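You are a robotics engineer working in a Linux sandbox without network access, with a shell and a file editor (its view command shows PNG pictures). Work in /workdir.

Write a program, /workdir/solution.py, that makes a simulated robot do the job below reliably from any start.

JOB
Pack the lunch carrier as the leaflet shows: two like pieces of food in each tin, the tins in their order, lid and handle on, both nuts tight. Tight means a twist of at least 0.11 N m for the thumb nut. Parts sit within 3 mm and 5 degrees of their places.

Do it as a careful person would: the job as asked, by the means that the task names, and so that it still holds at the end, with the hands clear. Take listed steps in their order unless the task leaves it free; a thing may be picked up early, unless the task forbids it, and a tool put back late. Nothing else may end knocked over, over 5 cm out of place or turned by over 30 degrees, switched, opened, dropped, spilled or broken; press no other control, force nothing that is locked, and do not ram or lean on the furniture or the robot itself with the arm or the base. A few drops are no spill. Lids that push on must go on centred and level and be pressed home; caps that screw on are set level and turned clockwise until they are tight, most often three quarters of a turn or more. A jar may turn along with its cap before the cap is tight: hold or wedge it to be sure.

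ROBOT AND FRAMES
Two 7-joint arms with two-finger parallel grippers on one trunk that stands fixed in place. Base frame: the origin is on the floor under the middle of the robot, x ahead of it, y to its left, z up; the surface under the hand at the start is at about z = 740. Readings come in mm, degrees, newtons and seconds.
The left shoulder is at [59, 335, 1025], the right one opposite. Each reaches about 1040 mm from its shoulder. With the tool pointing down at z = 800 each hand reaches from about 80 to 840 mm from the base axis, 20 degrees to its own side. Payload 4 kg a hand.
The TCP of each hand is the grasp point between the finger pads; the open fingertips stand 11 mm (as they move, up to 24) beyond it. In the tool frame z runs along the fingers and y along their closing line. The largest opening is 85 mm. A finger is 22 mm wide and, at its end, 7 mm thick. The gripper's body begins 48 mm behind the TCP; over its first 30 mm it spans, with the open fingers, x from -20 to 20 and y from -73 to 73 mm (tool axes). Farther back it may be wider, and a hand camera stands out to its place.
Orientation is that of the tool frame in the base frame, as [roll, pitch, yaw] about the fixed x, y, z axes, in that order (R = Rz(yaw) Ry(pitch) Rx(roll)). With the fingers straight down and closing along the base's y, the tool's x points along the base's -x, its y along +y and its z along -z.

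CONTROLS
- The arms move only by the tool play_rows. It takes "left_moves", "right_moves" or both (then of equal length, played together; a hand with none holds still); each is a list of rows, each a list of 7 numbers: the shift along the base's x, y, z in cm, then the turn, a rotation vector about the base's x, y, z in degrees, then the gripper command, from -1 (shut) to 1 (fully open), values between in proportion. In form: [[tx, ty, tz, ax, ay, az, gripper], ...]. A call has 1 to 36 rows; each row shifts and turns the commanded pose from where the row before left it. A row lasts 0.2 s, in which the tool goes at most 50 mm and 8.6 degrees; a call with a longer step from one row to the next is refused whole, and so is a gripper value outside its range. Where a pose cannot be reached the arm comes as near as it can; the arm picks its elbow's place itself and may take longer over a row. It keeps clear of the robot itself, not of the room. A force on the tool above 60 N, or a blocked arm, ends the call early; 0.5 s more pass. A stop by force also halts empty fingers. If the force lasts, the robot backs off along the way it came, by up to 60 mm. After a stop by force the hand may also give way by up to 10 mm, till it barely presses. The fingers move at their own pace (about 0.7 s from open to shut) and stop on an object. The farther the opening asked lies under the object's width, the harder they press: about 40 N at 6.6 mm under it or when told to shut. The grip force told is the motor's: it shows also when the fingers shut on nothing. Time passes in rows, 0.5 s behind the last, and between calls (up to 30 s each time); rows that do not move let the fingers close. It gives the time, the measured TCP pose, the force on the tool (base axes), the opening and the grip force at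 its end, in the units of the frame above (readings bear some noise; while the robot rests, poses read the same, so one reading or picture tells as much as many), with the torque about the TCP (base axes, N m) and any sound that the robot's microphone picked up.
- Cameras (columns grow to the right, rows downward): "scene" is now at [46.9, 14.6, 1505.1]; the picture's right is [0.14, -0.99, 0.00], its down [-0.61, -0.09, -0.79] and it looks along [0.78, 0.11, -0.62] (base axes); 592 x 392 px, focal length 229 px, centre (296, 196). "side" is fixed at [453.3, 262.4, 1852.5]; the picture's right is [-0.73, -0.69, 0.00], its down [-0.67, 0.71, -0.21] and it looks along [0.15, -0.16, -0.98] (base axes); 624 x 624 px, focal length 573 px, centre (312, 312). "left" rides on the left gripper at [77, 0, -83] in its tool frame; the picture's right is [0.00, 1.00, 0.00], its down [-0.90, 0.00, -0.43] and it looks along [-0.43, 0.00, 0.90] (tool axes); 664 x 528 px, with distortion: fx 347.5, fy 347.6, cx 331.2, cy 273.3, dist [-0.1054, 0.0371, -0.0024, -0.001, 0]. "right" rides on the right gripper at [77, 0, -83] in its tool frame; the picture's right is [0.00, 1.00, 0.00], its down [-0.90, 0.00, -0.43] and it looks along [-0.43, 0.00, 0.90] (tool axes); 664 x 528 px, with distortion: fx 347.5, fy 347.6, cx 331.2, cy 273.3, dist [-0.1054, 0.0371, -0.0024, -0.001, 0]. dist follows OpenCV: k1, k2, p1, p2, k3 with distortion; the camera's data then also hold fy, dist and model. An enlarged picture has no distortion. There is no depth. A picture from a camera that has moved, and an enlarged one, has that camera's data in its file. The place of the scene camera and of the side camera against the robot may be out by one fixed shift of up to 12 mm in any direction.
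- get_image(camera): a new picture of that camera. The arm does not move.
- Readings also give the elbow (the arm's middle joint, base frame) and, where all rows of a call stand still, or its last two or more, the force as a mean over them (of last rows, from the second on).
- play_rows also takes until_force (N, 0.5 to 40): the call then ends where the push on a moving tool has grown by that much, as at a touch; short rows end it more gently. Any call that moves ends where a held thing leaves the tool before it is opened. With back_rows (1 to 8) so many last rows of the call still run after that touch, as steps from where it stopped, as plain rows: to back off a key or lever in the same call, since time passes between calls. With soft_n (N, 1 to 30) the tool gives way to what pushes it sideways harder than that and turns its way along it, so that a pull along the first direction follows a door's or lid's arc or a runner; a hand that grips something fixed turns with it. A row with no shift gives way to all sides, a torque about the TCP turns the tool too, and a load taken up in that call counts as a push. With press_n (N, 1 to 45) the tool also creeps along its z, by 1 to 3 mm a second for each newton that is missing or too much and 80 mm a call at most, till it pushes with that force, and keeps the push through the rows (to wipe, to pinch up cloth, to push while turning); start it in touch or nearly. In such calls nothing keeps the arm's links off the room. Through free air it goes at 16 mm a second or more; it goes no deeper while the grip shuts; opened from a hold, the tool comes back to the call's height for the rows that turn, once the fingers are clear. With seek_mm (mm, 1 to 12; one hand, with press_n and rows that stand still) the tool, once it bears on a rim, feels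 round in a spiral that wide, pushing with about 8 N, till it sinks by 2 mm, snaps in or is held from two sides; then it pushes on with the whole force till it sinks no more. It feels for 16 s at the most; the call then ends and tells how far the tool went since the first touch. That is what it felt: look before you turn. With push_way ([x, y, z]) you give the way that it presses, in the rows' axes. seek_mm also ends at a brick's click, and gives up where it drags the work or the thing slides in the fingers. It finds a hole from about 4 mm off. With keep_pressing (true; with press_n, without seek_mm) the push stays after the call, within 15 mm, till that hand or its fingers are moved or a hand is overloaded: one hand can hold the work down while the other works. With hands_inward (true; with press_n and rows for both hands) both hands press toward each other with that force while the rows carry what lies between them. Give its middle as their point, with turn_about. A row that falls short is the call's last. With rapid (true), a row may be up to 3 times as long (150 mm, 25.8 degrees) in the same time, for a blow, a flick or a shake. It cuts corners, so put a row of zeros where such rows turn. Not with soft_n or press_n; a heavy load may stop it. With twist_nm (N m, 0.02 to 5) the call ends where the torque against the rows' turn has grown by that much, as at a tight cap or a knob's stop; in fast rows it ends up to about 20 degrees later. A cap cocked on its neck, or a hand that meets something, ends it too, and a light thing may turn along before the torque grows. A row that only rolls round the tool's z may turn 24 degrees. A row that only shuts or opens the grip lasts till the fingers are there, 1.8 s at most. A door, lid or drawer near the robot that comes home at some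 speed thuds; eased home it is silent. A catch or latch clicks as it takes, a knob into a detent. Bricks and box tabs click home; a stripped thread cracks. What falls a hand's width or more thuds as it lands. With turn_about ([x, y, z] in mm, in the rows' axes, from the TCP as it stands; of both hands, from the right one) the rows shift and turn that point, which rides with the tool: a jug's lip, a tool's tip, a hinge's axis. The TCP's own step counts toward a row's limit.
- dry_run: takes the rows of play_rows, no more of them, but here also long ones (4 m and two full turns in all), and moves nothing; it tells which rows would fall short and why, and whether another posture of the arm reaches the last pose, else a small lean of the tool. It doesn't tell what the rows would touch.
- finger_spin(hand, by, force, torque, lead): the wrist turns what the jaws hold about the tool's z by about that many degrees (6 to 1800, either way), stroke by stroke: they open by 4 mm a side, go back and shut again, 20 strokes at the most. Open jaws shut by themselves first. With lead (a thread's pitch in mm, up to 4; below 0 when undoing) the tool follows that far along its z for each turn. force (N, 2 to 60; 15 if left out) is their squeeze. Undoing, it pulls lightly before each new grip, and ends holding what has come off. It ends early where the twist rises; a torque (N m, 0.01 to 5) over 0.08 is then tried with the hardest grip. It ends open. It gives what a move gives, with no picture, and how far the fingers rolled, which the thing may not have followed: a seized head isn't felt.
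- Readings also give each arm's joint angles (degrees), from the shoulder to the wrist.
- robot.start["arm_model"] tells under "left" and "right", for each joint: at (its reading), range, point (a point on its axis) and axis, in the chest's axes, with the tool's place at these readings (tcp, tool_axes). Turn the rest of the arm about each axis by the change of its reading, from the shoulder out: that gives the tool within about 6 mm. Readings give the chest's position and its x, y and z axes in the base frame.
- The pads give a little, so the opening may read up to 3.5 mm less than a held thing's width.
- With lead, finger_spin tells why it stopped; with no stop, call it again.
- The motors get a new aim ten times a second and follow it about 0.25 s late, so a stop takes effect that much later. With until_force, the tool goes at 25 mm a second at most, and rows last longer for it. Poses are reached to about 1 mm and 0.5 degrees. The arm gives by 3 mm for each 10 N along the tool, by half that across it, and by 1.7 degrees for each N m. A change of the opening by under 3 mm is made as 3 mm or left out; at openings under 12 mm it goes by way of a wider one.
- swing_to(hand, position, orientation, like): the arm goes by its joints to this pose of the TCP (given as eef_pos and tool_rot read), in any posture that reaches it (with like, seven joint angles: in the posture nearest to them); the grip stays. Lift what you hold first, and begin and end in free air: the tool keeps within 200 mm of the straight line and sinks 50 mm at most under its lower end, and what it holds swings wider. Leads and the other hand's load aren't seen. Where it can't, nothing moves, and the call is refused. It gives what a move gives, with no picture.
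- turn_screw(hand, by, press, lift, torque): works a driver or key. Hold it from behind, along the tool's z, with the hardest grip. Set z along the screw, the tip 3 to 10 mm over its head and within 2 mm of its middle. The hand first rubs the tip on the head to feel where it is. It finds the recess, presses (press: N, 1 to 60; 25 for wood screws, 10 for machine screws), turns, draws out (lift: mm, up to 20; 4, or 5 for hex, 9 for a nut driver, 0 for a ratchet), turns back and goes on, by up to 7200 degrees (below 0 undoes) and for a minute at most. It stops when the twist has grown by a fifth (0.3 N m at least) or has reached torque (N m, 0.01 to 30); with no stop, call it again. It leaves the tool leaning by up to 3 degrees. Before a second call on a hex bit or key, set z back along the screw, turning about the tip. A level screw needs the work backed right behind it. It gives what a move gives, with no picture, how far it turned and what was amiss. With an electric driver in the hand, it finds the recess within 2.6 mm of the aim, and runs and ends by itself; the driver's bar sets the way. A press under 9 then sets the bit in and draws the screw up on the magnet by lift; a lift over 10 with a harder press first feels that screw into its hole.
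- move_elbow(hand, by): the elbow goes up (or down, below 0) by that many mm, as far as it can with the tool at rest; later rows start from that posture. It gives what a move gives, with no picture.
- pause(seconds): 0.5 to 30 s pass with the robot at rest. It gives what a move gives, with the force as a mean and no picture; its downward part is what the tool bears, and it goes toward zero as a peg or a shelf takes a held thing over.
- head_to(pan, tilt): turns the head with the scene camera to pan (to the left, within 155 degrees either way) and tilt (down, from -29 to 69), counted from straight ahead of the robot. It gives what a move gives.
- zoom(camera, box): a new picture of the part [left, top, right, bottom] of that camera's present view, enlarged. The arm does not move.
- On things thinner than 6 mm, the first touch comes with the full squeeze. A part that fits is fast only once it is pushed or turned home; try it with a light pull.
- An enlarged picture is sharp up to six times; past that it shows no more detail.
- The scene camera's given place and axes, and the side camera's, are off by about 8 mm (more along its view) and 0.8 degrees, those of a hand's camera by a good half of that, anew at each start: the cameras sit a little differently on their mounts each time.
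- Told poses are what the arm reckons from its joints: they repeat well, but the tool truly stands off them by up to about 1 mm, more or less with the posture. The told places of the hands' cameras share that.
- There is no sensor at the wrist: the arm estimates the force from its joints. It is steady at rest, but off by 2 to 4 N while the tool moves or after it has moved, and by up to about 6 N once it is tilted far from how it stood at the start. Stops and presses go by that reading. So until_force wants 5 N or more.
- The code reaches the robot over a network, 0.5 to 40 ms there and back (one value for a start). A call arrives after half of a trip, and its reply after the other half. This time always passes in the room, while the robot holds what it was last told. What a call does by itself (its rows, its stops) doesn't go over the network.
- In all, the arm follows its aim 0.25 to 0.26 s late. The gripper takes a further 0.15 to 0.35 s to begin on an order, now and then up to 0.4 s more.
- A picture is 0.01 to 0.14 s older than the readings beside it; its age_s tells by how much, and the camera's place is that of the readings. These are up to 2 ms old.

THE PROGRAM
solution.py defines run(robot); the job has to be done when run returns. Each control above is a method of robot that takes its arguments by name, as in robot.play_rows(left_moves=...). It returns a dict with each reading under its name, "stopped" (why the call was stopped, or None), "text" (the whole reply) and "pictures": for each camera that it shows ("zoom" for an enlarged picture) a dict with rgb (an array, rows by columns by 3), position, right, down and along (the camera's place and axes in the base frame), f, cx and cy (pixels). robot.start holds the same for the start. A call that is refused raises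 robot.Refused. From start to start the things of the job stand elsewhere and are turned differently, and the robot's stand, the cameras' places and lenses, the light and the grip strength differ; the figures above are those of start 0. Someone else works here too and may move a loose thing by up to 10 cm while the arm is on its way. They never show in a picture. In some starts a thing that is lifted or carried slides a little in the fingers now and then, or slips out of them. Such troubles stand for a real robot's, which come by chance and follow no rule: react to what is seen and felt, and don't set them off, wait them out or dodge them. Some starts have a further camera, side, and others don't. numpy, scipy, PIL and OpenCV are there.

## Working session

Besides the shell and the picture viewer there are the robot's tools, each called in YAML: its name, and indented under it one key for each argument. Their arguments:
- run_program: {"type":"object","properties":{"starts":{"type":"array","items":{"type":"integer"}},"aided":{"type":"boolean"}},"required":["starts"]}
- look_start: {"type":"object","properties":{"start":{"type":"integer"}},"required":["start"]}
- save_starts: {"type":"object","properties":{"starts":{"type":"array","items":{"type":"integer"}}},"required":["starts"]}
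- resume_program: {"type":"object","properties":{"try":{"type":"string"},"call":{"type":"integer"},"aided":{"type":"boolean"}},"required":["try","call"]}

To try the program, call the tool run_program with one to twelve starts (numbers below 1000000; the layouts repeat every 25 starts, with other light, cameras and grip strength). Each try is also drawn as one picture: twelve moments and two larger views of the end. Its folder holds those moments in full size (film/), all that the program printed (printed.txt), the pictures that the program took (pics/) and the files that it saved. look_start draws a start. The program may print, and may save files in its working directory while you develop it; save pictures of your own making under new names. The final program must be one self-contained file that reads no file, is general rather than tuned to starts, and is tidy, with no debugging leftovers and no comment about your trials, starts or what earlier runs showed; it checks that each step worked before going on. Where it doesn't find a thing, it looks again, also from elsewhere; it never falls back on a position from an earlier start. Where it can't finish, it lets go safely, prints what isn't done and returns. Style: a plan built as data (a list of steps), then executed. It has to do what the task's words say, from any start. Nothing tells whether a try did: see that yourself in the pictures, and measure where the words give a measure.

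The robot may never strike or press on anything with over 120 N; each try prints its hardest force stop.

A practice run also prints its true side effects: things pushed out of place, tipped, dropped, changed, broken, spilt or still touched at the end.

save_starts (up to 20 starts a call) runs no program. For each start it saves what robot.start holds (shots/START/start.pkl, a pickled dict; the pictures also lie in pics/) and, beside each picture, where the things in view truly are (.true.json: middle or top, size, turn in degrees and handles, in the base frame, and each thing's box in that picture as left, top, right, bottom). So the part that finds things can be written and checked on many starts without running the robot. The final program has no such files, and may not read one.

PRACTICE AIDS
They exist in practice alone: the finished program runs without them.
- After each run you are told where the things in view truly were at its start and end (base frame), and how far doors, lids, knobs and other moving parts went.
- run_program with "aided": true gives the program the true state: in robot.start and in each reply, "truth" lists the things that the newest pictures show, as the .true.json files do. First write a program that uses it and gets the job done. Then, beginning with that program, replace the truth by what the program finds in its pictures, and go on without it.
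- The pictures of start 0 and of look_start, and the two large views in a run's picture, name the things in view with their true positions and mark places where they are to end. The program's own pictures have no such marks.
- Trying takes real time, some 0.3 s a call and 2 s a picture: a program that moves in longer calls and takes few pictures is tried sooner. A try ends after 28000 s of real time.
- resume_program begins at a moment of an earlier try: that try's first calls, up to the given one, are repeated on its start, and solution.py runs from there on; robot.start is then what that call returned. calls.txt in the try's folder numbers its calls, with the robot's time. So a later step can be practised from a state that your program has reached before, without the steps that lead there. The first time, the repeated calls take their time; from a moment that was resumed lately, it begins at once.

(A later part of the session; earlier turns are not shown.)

```bash
cd /workdir && wc -l src/* && cat src/p0* src/p1* src/p2*
```

```text
   30 src/dev_rec.py
   10 src/dev_survey.py
   45 src/dev_trace.py
   23 src/p0_head.py
   85 src/p1_poses.py
  197 src/p2_shapes.py
  191 src/p3_vision.py
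  215 src/p4_arm.py
  431 src/p5_parts.py
  251 src/p6_plan.py
  605 src/p7_job.py
 2083 total
"""Packs the three-tier lunch carrier as its leaflet shows.

The hand cameras are calibrated against the robot's own fingers and every part is found by
fitting a model of its edges to their pictures. The job is a list of steps (`PLAN`); each step
looks before it acts, checks its result and is tried again if that is not right.
Lengths are in mm, angles in degrees and forces in N. A pose is a 4 x 4 matrix.
"""
from contextlib import suppress
from dataclasses import dataclass
from itertools import product
from typing import Callable

import cv2
import numpy as np
from numpy.linalg import inv, norm
from scipy.spatial import Delaunay, cKDTree
from scipy.spatial.transform import Rotation


class Trouble(Exception):
    """A step did not go as it should."""


# ---------------------------------------------------------------------------------- poses

def pose(position=(0, 0, 0), turn=(0, 0, 0)):
    """The pose, or array of poses, with this position and rotation vector."""
    position, turn = np.broadcast_arrays(np.asarray(position, float), np.asarray(turn, float))
    rotations = Rotation.from_rotvec(np.radians(turn).reshape(-1, 3)).as_matrix()
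    result = np.zeros(position.shape[:-1] + (4, 4))
    result[..., :3, :3] = rotations.reshape(position.shape[:-1] + (3, 3))
    result[..., :3, 3] = position
    result[..., 3, 3] = 1
    return result


def spin(angles):
    """Turns about z."""
    return pose(turn=np.multiply.outer(angles, [0, 0, 1]))


def grid(x=0, y=0, z=0, roll=0, pitch=0, yaw=0):
    """One pose for each combination of these shifts and turns."""
    steps = np.stack(np.meshgrid(x, y, z, roll, pitch, yaw), -1).reshape(-1, 6)
    return pose(steps[:, :3], steps[:, 3:])


def place_of(frame):
    return frame[..., :3, 3]


def turn_of(frame):
    return Rotation.from_matrix(frame[..., :3, :3]).as_rotvec(degrees=True)


def bearing(vector):
    return np.degrees(np.arctan2(vector[..., 1], vector[..., 0]))


def yaw_of(frame):
    return bearing(frame[..., :3, 0])


def slant_of(frame):
    """The angle between a frame's z and straight up."""
    return np.degrees(np.arccos(np.clip(frame[..., 2, 2], -1, 1)))


def tilt_of(frame):
    """The angle between a frame's z and straight up or down, whichever is nearer."""
    return 90 - np.abs(90 - slant_of(frame))


def wrap(angle, period=360):
    return (angle + period / 2) % period - period / 2


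def apart(one, other):
    """The distance between two poses in the ground plan."""
    return norm((place_of(one) - place_of(other))[..., :2], axis=-1)


def carried(frame, points):
    """Points given in a frame, or in each of many frames, as seen from outside it."""
    return points @ frame[..., :3, :3].swapaxes(-1, -2) + frame[..., None, :3, 3]


def raised(frame, height):
    return pose((0, 0, height)) @ frame


def turned(frame, turn, about=None):
    """The pose after a turn in base axes about a point, by default its own origin."""
    about = place_of(frame) if about is None else about
    return pose(about, turn) @ pose(-about) @ frame


def levelled(frame, height=None):
    """The pose set upright, and at this height if one is given."""
    x, y, z = place_of(frame)
    return pose((x, y, z if height is None else height), (0, 0, yaw_of(frame)))


def pointing(position, yaw, tilt=0):
    """A tool pose: fingers down, then tilted about their closing line toward the camera."""
    return pose(position) @ spin(yaw) @ pose(turn=(0, 180 + tilt, 0))


# ---------------------------------------------------------------------------------- shapes
# A shape lists the edges that show from `eye`, in the part's own frame (origin under its
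# middle, x through the rods). A row is: point, tangent, outward normal and shade, which is
# 1 where it is brighter outward, -1 where it is darker and 0 where it may be either.

TABLE = 740
ROD_X, ROD_TOP = 75, 146.5
FRAME_TOP = 7
TIN_RADIUS, TIN_HEIGHT, TIN_FLOOR = 60.1, 40, 4
EAR_UNDERSIDE, EAR_TOP = 28, 32
LID_SPIGOT, LID_FACE = 6, 10
HANDLE_FOOT, BAR_HEIGHT = 4, 52
NUT_RADIUS, NUT_HEIGHT, NUT_COLLAR = 12.4, 16, 4
PLATTER_FLOOR, PLATTER_RIM = 4, 12
SIDES = (1, -1)


def arc(centre, radius, count, shade=0, middle=0, sweep=360):
    angles = np.radians(middle + sweep * ((np.arange(count) + 0.5) / count - 0.5))
    outward = np.c_[np.cos(angles), np.sin(angles), np.zeros(count)]
    return np.c_[centre + radius * outward, np.cross((0, 0, 1), outward), outward,
                 np.full(count, shade)]


def segment(start, end, outward, count, shade=0):
    along = np.subtract(end, start)
    points = start + np.outer((np.arange(count) + 0.5) / count, along)
    return np.c_[points, np.tile([*along / norm(along), *outward, shade], (count, 1))]


def flanks(eye, start, end, radii, count, shade=0):
    """The two sides of a round bar."""
    axis = np.subtract(end, start) / norm(np.subtract(end, start))
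    across = np.cross(axis, eye - start)
    across /= norm(across)
    return np.vstack([segment(start + side * radii[0] * across, end + side * radii[1] * across,
                              side * across, count, shade) for side in SIDES])


def contour(eye, profile, count):
    """The outline of a convex turned body with this (radius, height) profile."""
    radii, heights = np.transpose(profile)
    sight = eye - (0, 0, heights.mean())
    across = np.cross(sight, (0.01, 0.02, 1))
    up = np.cross(across, sight)
    ring = arc((0, 0, 0), 1, count)
    outward = np.outer(ring[:, 0], across / norm(across)) + np.outer(ring[:, 1], up / norm(up))
    flat = norm(outward[:, :2], axis=1, keepdims=True)
    widest = np.argmax(flat * radii + outward[:, 2:] * heights, axis=1)
    points = np.c_[outward[:, :2] / flat * radii[widest, None], heights[widest]]
    return np.c_[points, np.cross(sight / norm(sight), outward), outward, np.zeros(count)]


def near_side(edges, eye):
    return edges[np.sum(edges[:, 6:9] * (eye - edges[:, :3]), axis=1) > 0]


def far_side(edges, eye):
    return edges[np.sum(edges[:, 6:9] * (eye - edges[:, :3]), axis=1) <= 0]


def unhidden(edges, eye, solids):
    """The edges that no upright cylinder (x, y, radius, bottom, top) hides from above."""
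    for x, y, radius, bottom, top in solids:
        points, sight = edges[:, :3], eye - edges[:, :3]
        nearest = np.sum(((x, y) - points[:, :2]) * sight[:, :2], axis=1)
        nearest /= np.sum(sight[:, :2] ** 2, axis=1) + 1e-9
        low, high = ((level - points[:, 2]) / sight[:, 2] for level in (bottom, top))
        share = np.clip(nearest, np.maximum(low, 0), high)[:, None]
        miss = norm(points[:, :2] + share * sight[:, :2] - (x, y), axis=1)
        edges = edges[(miss > radius + 1) | (high <= 0)]
    return edges


def posed(shape, frame):
    """The shape of a part that has this pose."""
    def edges_from(eye):
        edges, turn = shape(place_of(inv(frame) @ pose(eye))), frame[:3, :3].T
        return np.c_[carried(frame, edges[:, :3]), edges[:, 3:6] @ turn, edges[:, 6:9] @ turn,
                     edges[:, 9]]

    return edges_from


def pads_shape(_eye):
    """The grey strips of the open and the shut pads and the open ones' faces, in the tool frame."""
    edges = []
    for side, (face, tip) in product(SIDES, ((42.45, 10.4), (-1.5, 23.5))):
        inner, outer, root, half = face + 2.2, face + 7.3, tip - 36.3, 10.4
        near, far = side * (inner + 0.8), side * (outer - 0.8)
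        edges += [
            segment((half, side * inner, root + 1), (half, side * inner, tip - 6),
                    (0, -side, 0), 20, -1),
            segment((half, side * outer, root + 1), (half, side * outer, tip - 14),
                    (0, side, 0), 16, -1),
            segment((half, near, root), (half, far, root), (0, 0, -1), 8, -1),
            segment((half, near, tip - 1.95), (half, far, tip - 1.95), (0, 0, 1), 8)]
        if face > 0:
            edges += [
                segment((-half, side * face, root + 2), (-half, side * face, tip - 6),
                        (-1, 0, 0), 20, 1),
                segment((-6, side * face, tip), (6, side * face, tip), (0, 0, 1), 10, 1)]
    return np.vstack(edges)


def ears_shape(eye):
    ears = [arc((side * ROD_X, 0, EAR_TOP), *ring) for side in SIDES
            for ring in ((9.55, 18, 0, 90 - 90 * side, 220), (4.1, 12))]
    return unhidden(np.vstack(ears), eye, [(0, 0, TIN_RADIUS, 0, TIN_HEIGHT)])


def tin_shape(eye):
    top, under_rim = (0, 0, TIN_HEIGHT), (0, 0, TIN_HEIGHT - 2)
    return np.vstack([
        far_side(arc(top, TIN_RADIUS, 80, 1), eye),
        near_side(arc(top, 57.1, 80, -1), eye), far_side(arc(under_rim, 57.1, 80, -1), eye),
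        *[segment((-48, 1.5 * side, 33), (48, 1.5 * side, 33), (0, side, 0), 16, -1)
          for side in SIDES],
        ears_shape(eye)])


def rod_shape(eye, side, bottom):
    """A rod from this height up."""
    x = side * ROD_X
    count = int(np.clip((ROD_TOP - bottom) / 3, 8, 20))
    return np.vstack([flanks(eye, (x, 0, bottom), (x, 0, ROD_TOP - 1.5), (2.9, 2.9), count),
                      far_side(arc((x, 0, ROD_TOP), 2.1, 10), eye)])


def frame_shape(eye):
    disc = arc((0, 0, FRAME_TOP - 0.7), 62.5, 90)
    edges = [disc[np.abs(disc[:, 1]) > 12]]
    for side in SIDES:
        edges += [segment((84 * side, -8, 5), (84 * side, 8, 5), (side, 0, 0), 6),
                  rod_shape(eye, side, 25)]
        edges += [segment((65 * side, 10.6 * edge, 5), (82 * side, 10.6 * edge, 5),
                          (0, edge, 0), 6) for edge in SIDES]
    return np.vstack(edges)


def lid_shape(eye):
    rim = unhidden(arc((0, 0, LID_FACE - 0.8), 60, 90), eye, [(0, 0, 11, LID_FACE, 29)])
    return np.vstack([rim, far_side(arc((0, 0, 27.7), 11.1, 24, 1), eye)])


HANDLE_GRIP = [(x, 0, 11, 42 if abs(x) < 30 else HANDLE_FOOT, 62) for x in range(-30, 31, 10)]


def handle_shape(eye):
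    feet, upper = [], []
    for side in SIDES:
        ring = (side * ROD_X, 0, HANDLE_FOOT)
        feet += [arc(ring, 12.55, 24, 0, 90 - 90 * side, 210), arc(ring, 4.05, 12)]
        upper += [flanks(eye, (0, 0, BAR_HEIGHT), (24 * side, 0, BAR_HEIGHT), (9.35, 7.95), 6)]
        for edge in SIDES:
            feet.append(segment((40 * side, 14.85 * edge, HANDLE_FOOT),
                                (65 * side, 14.85 * edge, HANDLE_FOOT), (0, edge, 0), 10))
            x = side * (35.35 + 1.2 * edge)
            upper.append(segment((x, -10, 61.8), (x, 10, 61.8), (side * edge, 0, 0), 7))
            if side * eye[0] > 50:
                upper.append(segment((36.5 * side, 10.7 * edge, 12),
                                     (36.5 * side, 10.7 * edge, 58), (0, edge, 0), 8))
    return np.vstack([unhidden(np.vstack(feet), eye, HANDLE_GRIP), *upper])


def handle_side_shape(eye):
    near = np.sign(eye[1])
    edges = [flanks(eye, (0, 0, BAR_HEIGHT), (24 * side, 0, BAR_HEIGHT), (9.35, 7.95), 8)
             for side in SIDES]
    for side, edge in product(SIDES, SIDES):
        x, z = side * (35.35 + 1.2 * edge), HANDLE_FOOT * (edge > 0)
        edges += [segment((x, 10.7 * near, 6), (x, 10.7 * near, 60), (side * edge, 0, 0), 14)]
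        edges += [segment((start * side, y * near, z), (end * side, y * near, z), (0, 0, edge), 6)
                  for start, end, y in ((38, 65, 14.85), (70, 82, 12))]
    return np.vstack(edges)


def nut_shape(_eye):
    top = (0, 0, NUT_HEIGHT)
    return np.vstack([arc(top, NUT_RADIUS, 48), arc(top, 3.25, 16, 1)])


def nut_base_shape(_eye):
    return np.vstack([arc((0, 0, NUT_COLLAR), NUT_RADIUS, 48), arc((0, 0, 0), 3.25, 16, 1)])


def nut_side_shape(eye):
    top, base = (bearing(eye) + 180 * is_far for is_far in (eye[2] > NUT_HEIGHT, eye[2] < 0))
    return np.vstack([arc((0, 0, NUT_HEIGHT), NUT_RADIUS, 16, 0, top, 120),
                      arc((0, 0, 0), 7.5, 9, 0, base, 110),
                      flanks(eye, (0, 0, 5), (0, 0, 15), (NUT_RADIUS, NUT_RADIUS), 8)])


def food_shape(profile):
    return lambda eye: contour(eye, profile, 60)
```

```bash
cd /workdir && cat src/p3* src/p4*
```

```text
# ---------------------------------------------------------------------------------- vision

COARSE, FINE = (3, 2, 1.2, 0.8, 0.8), (2, 1.2, 0.8, 0.8)  # a fit's reach, round by round

# Colour axes in which the table's grain is faint and any change of hue is strong.
COLOUR_AXES = np.array([[0.47, 0.32, 0.19], [-0.70, 0.10, 1.32], [-0.62, 1.26, -0.62]], np.float32)


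def sample(image, pixels):
    pixels = pixels.astype(np.float32)
    return cv2.remap(image, pixels[..., 0], pixels[..., 1], cv2.INTER_LINEAR,
                     borderMode=cv2.BORDER_REPLICATE)


def edge_field(image, blur):
    """For each pixel a vector at twice the angle of its edge, of length 1 at a clear edge."""
    smooth = cv2.GaussianBlur(image, (0, 0), blur)
    dx, dy = (cv2.Sobel(smooth, cv2.CV_32F, *order, scale=blur / 8) for order in ((1, 0), (0, 1)))
    xx, yy, xy = (np.einsum("ijk,ijk->ij", a, b) for a, b in ((dx, dx), (dy, dy), (dx, dy)))
    return np.dstack([xx - yy, 2 * xy]) / (xx + yy + 16)[..., None]


def doubled(normals):
    x, y = normals[..., 0], normals[..., 1]
    return np.stack([x * x - y * y, 2 * x * y], -1)


class View:
    """A picture, the poses of its camera and tool, and which of its pixels are not covered."""

    def __init__(self, picture, camera, tool):
        self.picture, self.camera, self.tool = picture, camera, tool
        self.rgb = picture["rgb"]
        self.image = cv2.GaussianBlur(cv2.transform(np.float32(self.rgb), COLOUR_AXES), (0, 0), 0.8)
        self.clear = np.zeros(self.rgb.shape[:2], np.uint8)
        self.clear[4:-4, 4:-4] = 1
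        self.fields = {}

    def project(self, points):
        local = (points - place_of(self.camera)) @ self.camera[:3, :3]
        depth = np.maximum(local[..., 2], 1)
        x, y = (np.clip(local[..., axis] / depth, -1.6, 1.6) for axis in (0, 1))
        k1, k2, p1, p2, k3 = self.picture["dist"]
        rr = x * x + y * y
        gain = 1 + rr * (k1 + rr * (k2 + rr * k3))
        u = x * gain + 2 * p1 * x * y + p2 * (rr + 2 * x * x)
        v = y * gain + p1 * (rr + 2 * y * y) + 2 * p2 * x * y
        return np.stack([self.picture["cx"] - 0.5 + self.picture["f"] * u,
                         self.picture["cy"] - 0.5 + self.picture["fy"] * v], -1)

    def shows(self, pixels):
        index = np.clip(np.rint(pixels).astype(int), 0, np.array(self.clear.shape[::-1]) - 1)
        return self.clear[index[..., 1], index[..., 0]] > 0

    def cover(self, hulls):
        """Leaves out what lies behind these convex bodies, each given by its corners."""
        for corners in hulls:
            outline = cv2.convexHull(np.int32(np.rint(self.project(corners))))
            cv2.fillConvexPoly(self.clear, outline, 0)
            cv2.polylines(self.clear, [outline], True, 0, 5)
        return self

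    def eye(self, frame):
        return place_of(inv(frame) @ self.camera)

    def scale(self, frame):
        """Pixels for each mm near this frame."""
        return self.picture["f"] / max(norm(self.eye(frame)) * 0.9, 60)

    def colours(self, points):
        pixels = self.project(points)
        return sample(self.rgb, pixels[None])[0][self.shows(pixels)].astype(float)

    def trace(self, frames, edges):
        """Where the edges fall in the picture, and their normals there."""
        pixels = self.project(carried(frames, edges[:, :3]))
        along = self.project(carried(frames, edges[:, :3] + 0.1 * edges[:, 3:6])) - pixels
        return pixels, along[..., ::-1] * (1, -1) / (norm(along, axis=-1, keepdims=True) + 1e-9)

    def support(self, frames, edges, slack):
        """For each frame: the evidence for the edges within `slack` mm, and how many show."""
        blur = float(np.clip(round(0.7 * slack * self.scale(frames[0])), 1, 5))
        if blur not in self.fields:
            self.fields[blur] = edge_field(self.image, blur)
        pixels, normals = self.trace(frames, edges)
        shown = self.shows(pixels)
        evidence = np.sum(sample(self.fields[blur], pixels) * doubled(normals), axis=-1)
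        return np.sum(evidence * shown, axis=-1), np.sum(shown, axis=-1)

    def match(self, frame, edges, reach):
        """How far each edge must move to meet one in the picture, and how the pose moves it."""
        pixels, normals = self.trace(frame, edges)
        outward = self.project(carried(frame, edges[:, :3] + 0.1 * edges[:, 6:9])) - pixels
        normals *= np.where(np.sum(outward * normals, axis=1) < 0, -1, 1)[:, None]
        steps = np.arange(-reach - 1, reach + 1.01, 0.5)
        line = pixels[:, None] + steps[:, None] * normals[:, None]
        sideways = (normals[:, ::-1] * (1, -1))[:, None]
        profile = sum(sample(self.image, line + k * sideways) for k in (-1, 0, 1)) / 3
        slope, steps = profile[:, 2:] - profile[:, :-2], steps[2:-2]
        strength = norm(slope, axis=2)
        before, here, after = strength[:, :-2], strength[:, 1:-1], strength[:, 2:]
        peak = (here >= before) & (here >= after) & (slope[:, 1:-1, 0] * edges[:, 9:] >= 0)
        merit = peak * np.minimum(here, 20 if reach < 6 else 60) * np.exp(-(steps / reach) ** 2)
        best = np.arange(len(edges)), np.argmax(merit, axis=1)
        bend = np.minimum(before[best] - 2 * here[best] + after[best], -1e-6)
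        offsets = steps[best[1]] + 0.25 * (before[best] - after[best]) / bend
        nudges = pose(0.01 * np.eye(6)[:, :3], 0.01 * np.eye(6)[:, 3:])
        moved = self.project(carried(frame @ nudges, edges[:, :3])) - pixels
        found = self.shows(pixels) & (merit[best] > 0) & (here[best] > 2.5)
        return offsets[found], np.sum(moved * normals, axis=-1).T[found] / 0.01


def agreement(shape, views, frames, slack=0.5):
    """For each pose, the share of the shape's edges that the pictures bear out."""
    evidence = shown = 0
    for view in views:
        more, count = view.support(frames, shape(view.eye(frames[len(frames) // 2])), slack)
        evidence, shown = evidence + more, shown + count
    return evidence / np.maximum(shown, max(20, 0.7 * np.max(shown)))


def best_of(shape, views, frames, slack):
    return frames[np.argmax(agreement(shape, views, frames, slack))]


def fit(shape, views, guess, spread, reaches=COARSE):
    """The pose near `guess` that lays the shape on the pictures' edges, and its agreement.

    `spread` is how far the guess may be out, along and about its own three axes.
    """
    frame, stiffness = guess, np.diag(1 / np.square(spread))
    for reach in reaches:
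        pixels = [max(2, reach * view.scale(frame)) for view in views]
        matches = [view.match(frame, shape(view.eye(frame)), span)
                   for view, span in zip(views, pixels)]
        offsets, slopes = (np.concatenate(part) for part in zip(*matches))
        drift = inv(guess) @ frame
        drift = np.r_[place_of(drift), turn_of(drift)]
        step = np.zeros(6)
        for tolerance in max(pixels) / np.array([1, 2, 3, 4, 4]):
            weights = 0.25 / (1 + ((offsets - slopes @ step) / tolerance) ** 2)
            step = np.linalg.solve(slopes.T * weights @ slopes + stiffness,
                                   slopes.T * weights @ offsets - stiffness @ drift)
        frame = frame @ pose(step[:3], step[3:])
    return frame, agreement(shape, views, frame[None])[0]


def settle(shape, views, guess, spread):
    """Like `fit`, but from the best of many poses over the spread's x, y and yaw."""
    x, y, yaw = (step * np.arange(-int(spread[axis]), int(spread[axis]) + 1)
                 for axis, step in ((0, 1.5), (1, 1.5), (5, 1.5)))
    start = best_of(shape, views, guess @ grid(x, y, yaw=yaw), 0.7)
    return fit(shape, views, start, spread, FINE)


def ground_plan(region, height, cell):
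    """Points on a level grid over the region (x from, x to, y from, y to)."""
    x, y = np.meshgrid(np.arange(*region[:2], cell), np.arange(*region[2:], cell))
    return np.dstack([x, y, np.full(x.shape, height)])


def find_outlines(views, region, height, edges, yaws=(0,), breadth=1.5):
    """The places where the ground plan of these edges shows at this height, the likeliest first."""
    cell, span = 1.5, norm(edges[:, :2], axis=1).max()
    points = ground_plan(np.add(region, np.multiply(span, (-1, 1, -1, 1))), height, cell)
    evidence = seen = votes = 0
    for view in views:
        pixels = view.project(points)
        shown = view.shows(pixels)
        evidence = evidence + edge_field(sample(view.image, pixels), 0.8) * shown[..., None]
        seen = seen + shown
    evidence = np.float32(evidence / np.maximum(seen, 1)[..., None])
    half = int((span + 3 * breadth) / cell)
    cells = np.dstack(np.meshgrid(*[cell * np.arange(-half, half + 1)] * 2))
    for turn in spin(yaws):
        distance, nearest = cKDTree(carried(turn, edges[:, :3])[:, :2]).query(cells)
        normals = -doubled(carried(turn, edges[:, 3:6]))[nearest]
        template = np.float32(np.exp(-(distance / breadth) ** 2)[..., None] * normals)
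        votes = np.maximum(votes, sum(
            cv2.filter2D(evidence[..., k], -1, template[..., k], borderType=cv2.BORDER_CONSTANT)
            for k in (0, 1)))
    peaks = (votes >= cv2.dilate(votes, np.ones((15, 15), np.uint8))) & (votes > 0)
    return points[peaks][np.argsort(-votes[peaks])]


def colour_at(views, frame, points):
    """The middling colour of these points of a part; black if none of them shows."""
    colours = np.vstack([view.colours(carried(frame, points)) for view in views])
    return np.median(colours, axis=0) + 1 if len(colours) else np.ones(3)


# ---------------------------------------------------------------------------------- arms

SHOULDERS = {"left": np.array([60, 330, 1025]), "right": np.array([60, -330, 1025])}
WRIST_TO_TCP = 309.5
ARM_TUCK, ARM_REACH = 300, 720  # how near to the shoulder the wrist may come, and how far it goes
TWIST_SPAN = 143
EASY_POSTURE = [0, 25, 0, 85, 0, 70, 0]
FULL_OPENING = 85
STILL = np.zeros(6)
TRAVEL_HEIGHT = TABLE + 260
NOMINAL_MOUNT = pose((77, 0, -82)) @ pose(turn=(0, -25.5, 0)) @ spin(90)


def fingertip(gap):
    """How far the fingers reach beyond the TCP at this opening."""
    return 24.3 - 13.3 * (gap / FULL_OPENING) ** 2.3


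def gripper_boxes(gap):
    """The hand as boxes (low corner, high corner) in the tool frame; the fingers come first."""
    face, tip = gap / 2, fingertip(gap)
    finger = np.array([[(-11, face, tip - 38), (11, face + 7.5, tip)],
                       [(-8, face + 7, tip - 32), (8, face + 14, tip - 7)],
                       [(-13, face, tip - 60), (13, face + 21, tip - 32)],
                       [(-19.5, face + 8, -55), (19.5, face + 32.5, tip - 42)]])
    body = [[(-20, -max(face + 31, 58), -80), (20, max(face + 31, 58), -48)],
            [(-42, -42, -330), (42, 42, -78)],
            [(55, -22, -110), (100, 22, -66)],
            [(-62, -45, -170), (80, 45, -98)]]
    return np.vstack([finger, np.sort(finger * (1, -1, 1), axis=1), body])


def box_corners(box):
    return np.stack(np.meshgrid(*box.T), -1).reshape(-1, 3)


def clearance(tools, gap, obstacles):
    """For each tool pose, the least distance from the hand to the balls (x, y, z, radius)."""
    points = carried(inv(tools), obstacles[:, :3])
    least = np.full(len(tools), np.inf)
    for low, high in gripper_boxes(gap):
        outside = np.maximum(np.maximum(low - points, points - high), 0)
        least = np.minimum(least, np.min(norm(outside, axis=-1) - obstacles[:, 3], axis=-1))
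    return least


def lean_and_yaw(tool):
    """A tool's orientation as a yaw about the vertical, followed by a lean away from it."""
    axis = np.cross((0, 0, -1), tool[..., :3, 2])
    lean = axis / (norm(axis, axis=-1, keepdims=True) + 1e-12) * tilt_of(tool)[..., None]
    return lean, bearing(-(pose(turn=-lean) @ tool)[..., :3, 0])


class Link:
    """The robot and its newest readings."""

    def __init__(self, robot):
        self.robot, self.readings = robot, robot.start

    def call(self, control, **arguments):
        try:
            reply = getattr(self.robot, control)(**arguments)
        except self.robot.Refused as refusal:
            raise Trouble(f"{control} was refused: {refusal}") from refusal
        if "left_eef_pos" in reply:
            self.readings = reply
        return reply


class Arm:
    """One arm with its gripper and camera."""

    def __init__(self, link, side):
        self.link, self.side = link, side
        self.shoulder = SHOULDERS[side]
        self.mount = NOMINAL_MOUNT
        self.opening = FULL_OPENING
        self.is_parked = False
        self.load = None    # the thing that it holds
        self.grip = None    # the tool's pose in that thing's frame, as last measured
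        self.anchor = None  # the same, as it was taken or after it last slid
        self.sureness = 0   # how well the newest picture bore that pose out

    def reading(self, name):
        return self.link.readings[f"{self.side}_{name}"]

    @property
    def tool(self):
        turn = Rotation.from_euler("xyz", self.reading("tool_rot"), degrees=True)
        return pose(self.reading("eef_pos"), turn.as_rotvec(degrees=True))

    @property
    def gap(self):
        return self.reading("finger_gap")

    def is_at(self, tool):
        miss = inv(self.tool) @ tool
        return norm(place_of(miss)) < 5 and norm(turn_of(miss)) < 3

    def to_wrist(self, tools):
        return place_of(tools) - WRIST_TO_TCP * tools[..., :3, 2] - self.shoulder

    def overreach(self, tools):
        distance = norm(self.to_wrist(tools), axis=-1)
        return np.maximum(distance - ARM_REACH, ARM_TUCK - distance)

    def twist(self, tools):
        """The hand's yaw against the arm's own direction; the last joint bounds it."""
        return (lean_and_yaw(tools)[1] - bearing(self.to_wrist(tools))) % 360

    def within_reach(self, tools):
        """The poses, moved level toward the shoulder or away from it as far as they have to be."""
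        wrist = self.to_wrist(tools)
        near, far = (np.sqrt(np.maximum(reach ** 2 - wrist[..., 2] ** 2, 0))
                     / norm(wrist[..., :2], axis=-1) for reach in (ARM_TUCK, ARM_REACH))
        return pose((np.clip(1, near, far) - 1)[..., None] * wrist * (1, 1, 0)) @ tools

    def play(self, rows, **options):
        """Plays rows of (shift, turn) and tells why they were cut short, if they were."""
        grip = 2 * self.opening / FULL_OPENING - 1
        rows = [[*(float(mm) / 10 for mm in row[:3]), *map(float, row[3:]), grip] for row in rows]
        for first in range(0, len(rows), 36):
            reply = self.link.call("play_rows", **{f"{self.side}_moves": rows[first:first + 36]},
                                   **options)
            if reply["stopped"]:
                return reply["stopped"]
        return None

    def rows(self, targets, step, turn):
        """Rows along straight lines, turning the way round that the last joint allows."""
        rows = []
        for start, end in zip((self.tool, *targets), targets):
            (lean, yaw), (end_lean, end_yaw) = lean_and_yaw(start), lean_and_yaw(end)
            swing = end_yaw - yaw
            swing += 360 * round((self.twist(end) - self.twist(start) - swing) / 360)
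            shift = place_of(end) - place_of(start)
            count = int(max(norm(shift) / step, np.hypot(swing, norm(end_lean - lean)) / turn)) + 1
            share = np.linspace(0, 1, count + 1)
            path = pose(turn=lean + np.outer(share, end_lean - lean)) @ spin(yaw + swing * share)
            rows += [[*shift / count, *change] for change in turn_of(path[1:] @ inv(path[:-1]))]
        return rows

    def move(self, *targets, step=45, turn=7.5):
        """Goes through free air from pose to pose."""
        for poses in (targets, targets[-1:]):
            stopped = self.play([*self.rows(poses, step, turn), STILL])
            if stopped:
                raise Trouble(f"the {self.side} arm {stopped}")
            if self.is_at(targets[-1]):
                return
        raise Trouble(f"the {self.side} arm fell short")

    def ladder(self, tool, height):
        """Poses from this one up to a height, as straight as the arm's reach allows."""
        top = max(height - tool[2, 3], 0)
        rises = [rise for rise in (45, 120) if rise < top - 20] + [top]
        return [self.within_reach(raised(tool, rise)) for rise in rises]

    def rise(self):
        if self.tool[2, 3] < TRAVEL_HEIGHT - 5:
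            self.move(*self.ladder(self.tool, TRAVEL_HEIGHT))

    def travel(self, target, height=TRAVEL_HEIGHT):
        """Goes up, across at this height and down to a pose."""
        up, down = self.ladder(self.tool, height), self.ladder(target, height)[::-1]
        self.move(*up, up[-1], down[0], *down, target)

    def feel(self, *targets, force, step=4):
        """Goes slowly from pose to pose and tells whether it met something on the way."""
        return bool(self.play(self.rows(targets, step, 2), until_force=force))

    def set_jaws(self, opening):
        self.opening = opening
        self.play([STILL, STILL])

    def squeeze(self, opening):
        """Shuts the fingers to this opening and lets them settle; returns their mean force."""
        self.set_jaws(opening)
        forces = []
        for _ in range(3):
            self.play([STILL])
            forces.append(self.reading("finger_force"))
        return np.mean(forces)

    def swing(self, target):
        """Goes to a pose by the joints, into the arm's easiest posture."""
        angles = Rotation.from_matrix(target[:3, :3]).as_euler("xyz", degrees=True)
        self.link.call("swing_to", hand=self.side, position=place_of(target).tolist(),
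                       orientation=angles.tolist(), like=EASY_POSTURE)

    def snap(self):
        """A picture with its tool pose; the picture's axes tell that more finely."""
        picture = self.link.call("get_image", camera=self.side)["pictures"][self.side]
        axes = np.transpose([picture["right"], picture["down"], picture["along"]])
        turn = Rotation.from_matrix(axes @ NOMINAL_MOUNT[:3, :3].T).as_rotvec(degrees=True)
        return picture, pose(self.reading("eef_pos"), turn), self.gap

    def view(self, snapshot=None):
        picture, tool, gap = snapshot or self.snap()
        fingers = [carried(tool, box_corners(box)) for box in gripper_boxes(gap)[:-3]]
        return View(picture, tool @ self.mount, tool).cover(fingers)

    def calibrate(self, snapshots):
        """Finds how the camera sits on the hand from pictures of the open and shut fingers."""
        middle = [box_corners(np.array([(-25, -22, -45), (25, 22, 40)]))]
        outside = [middle[0] + (0, 46 * side, 0) for side in SIDES]
        views = [View(picture, NOMINAL_MOUNT, None).cover(middle if gap > 40 else outside)
                 for picture, _, gap in snapshots]
        frame = best_of(pads_shape, views, grid(*[np.arange(-9, 9.1, 1.5)] * 3), 1.2)
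        frame, quality = fit(pads_shape, views, frame, (9, 9, 9, 1, 1, 1), (1.5, 1, 0.7, 0.5, 0.5))
        if quality < 0.4:
            raise Trouble(f"the {self.side} camera does not show its fingers clearly")
        self.mount = inv(frame) @ NOMINAL_MOUNT
```

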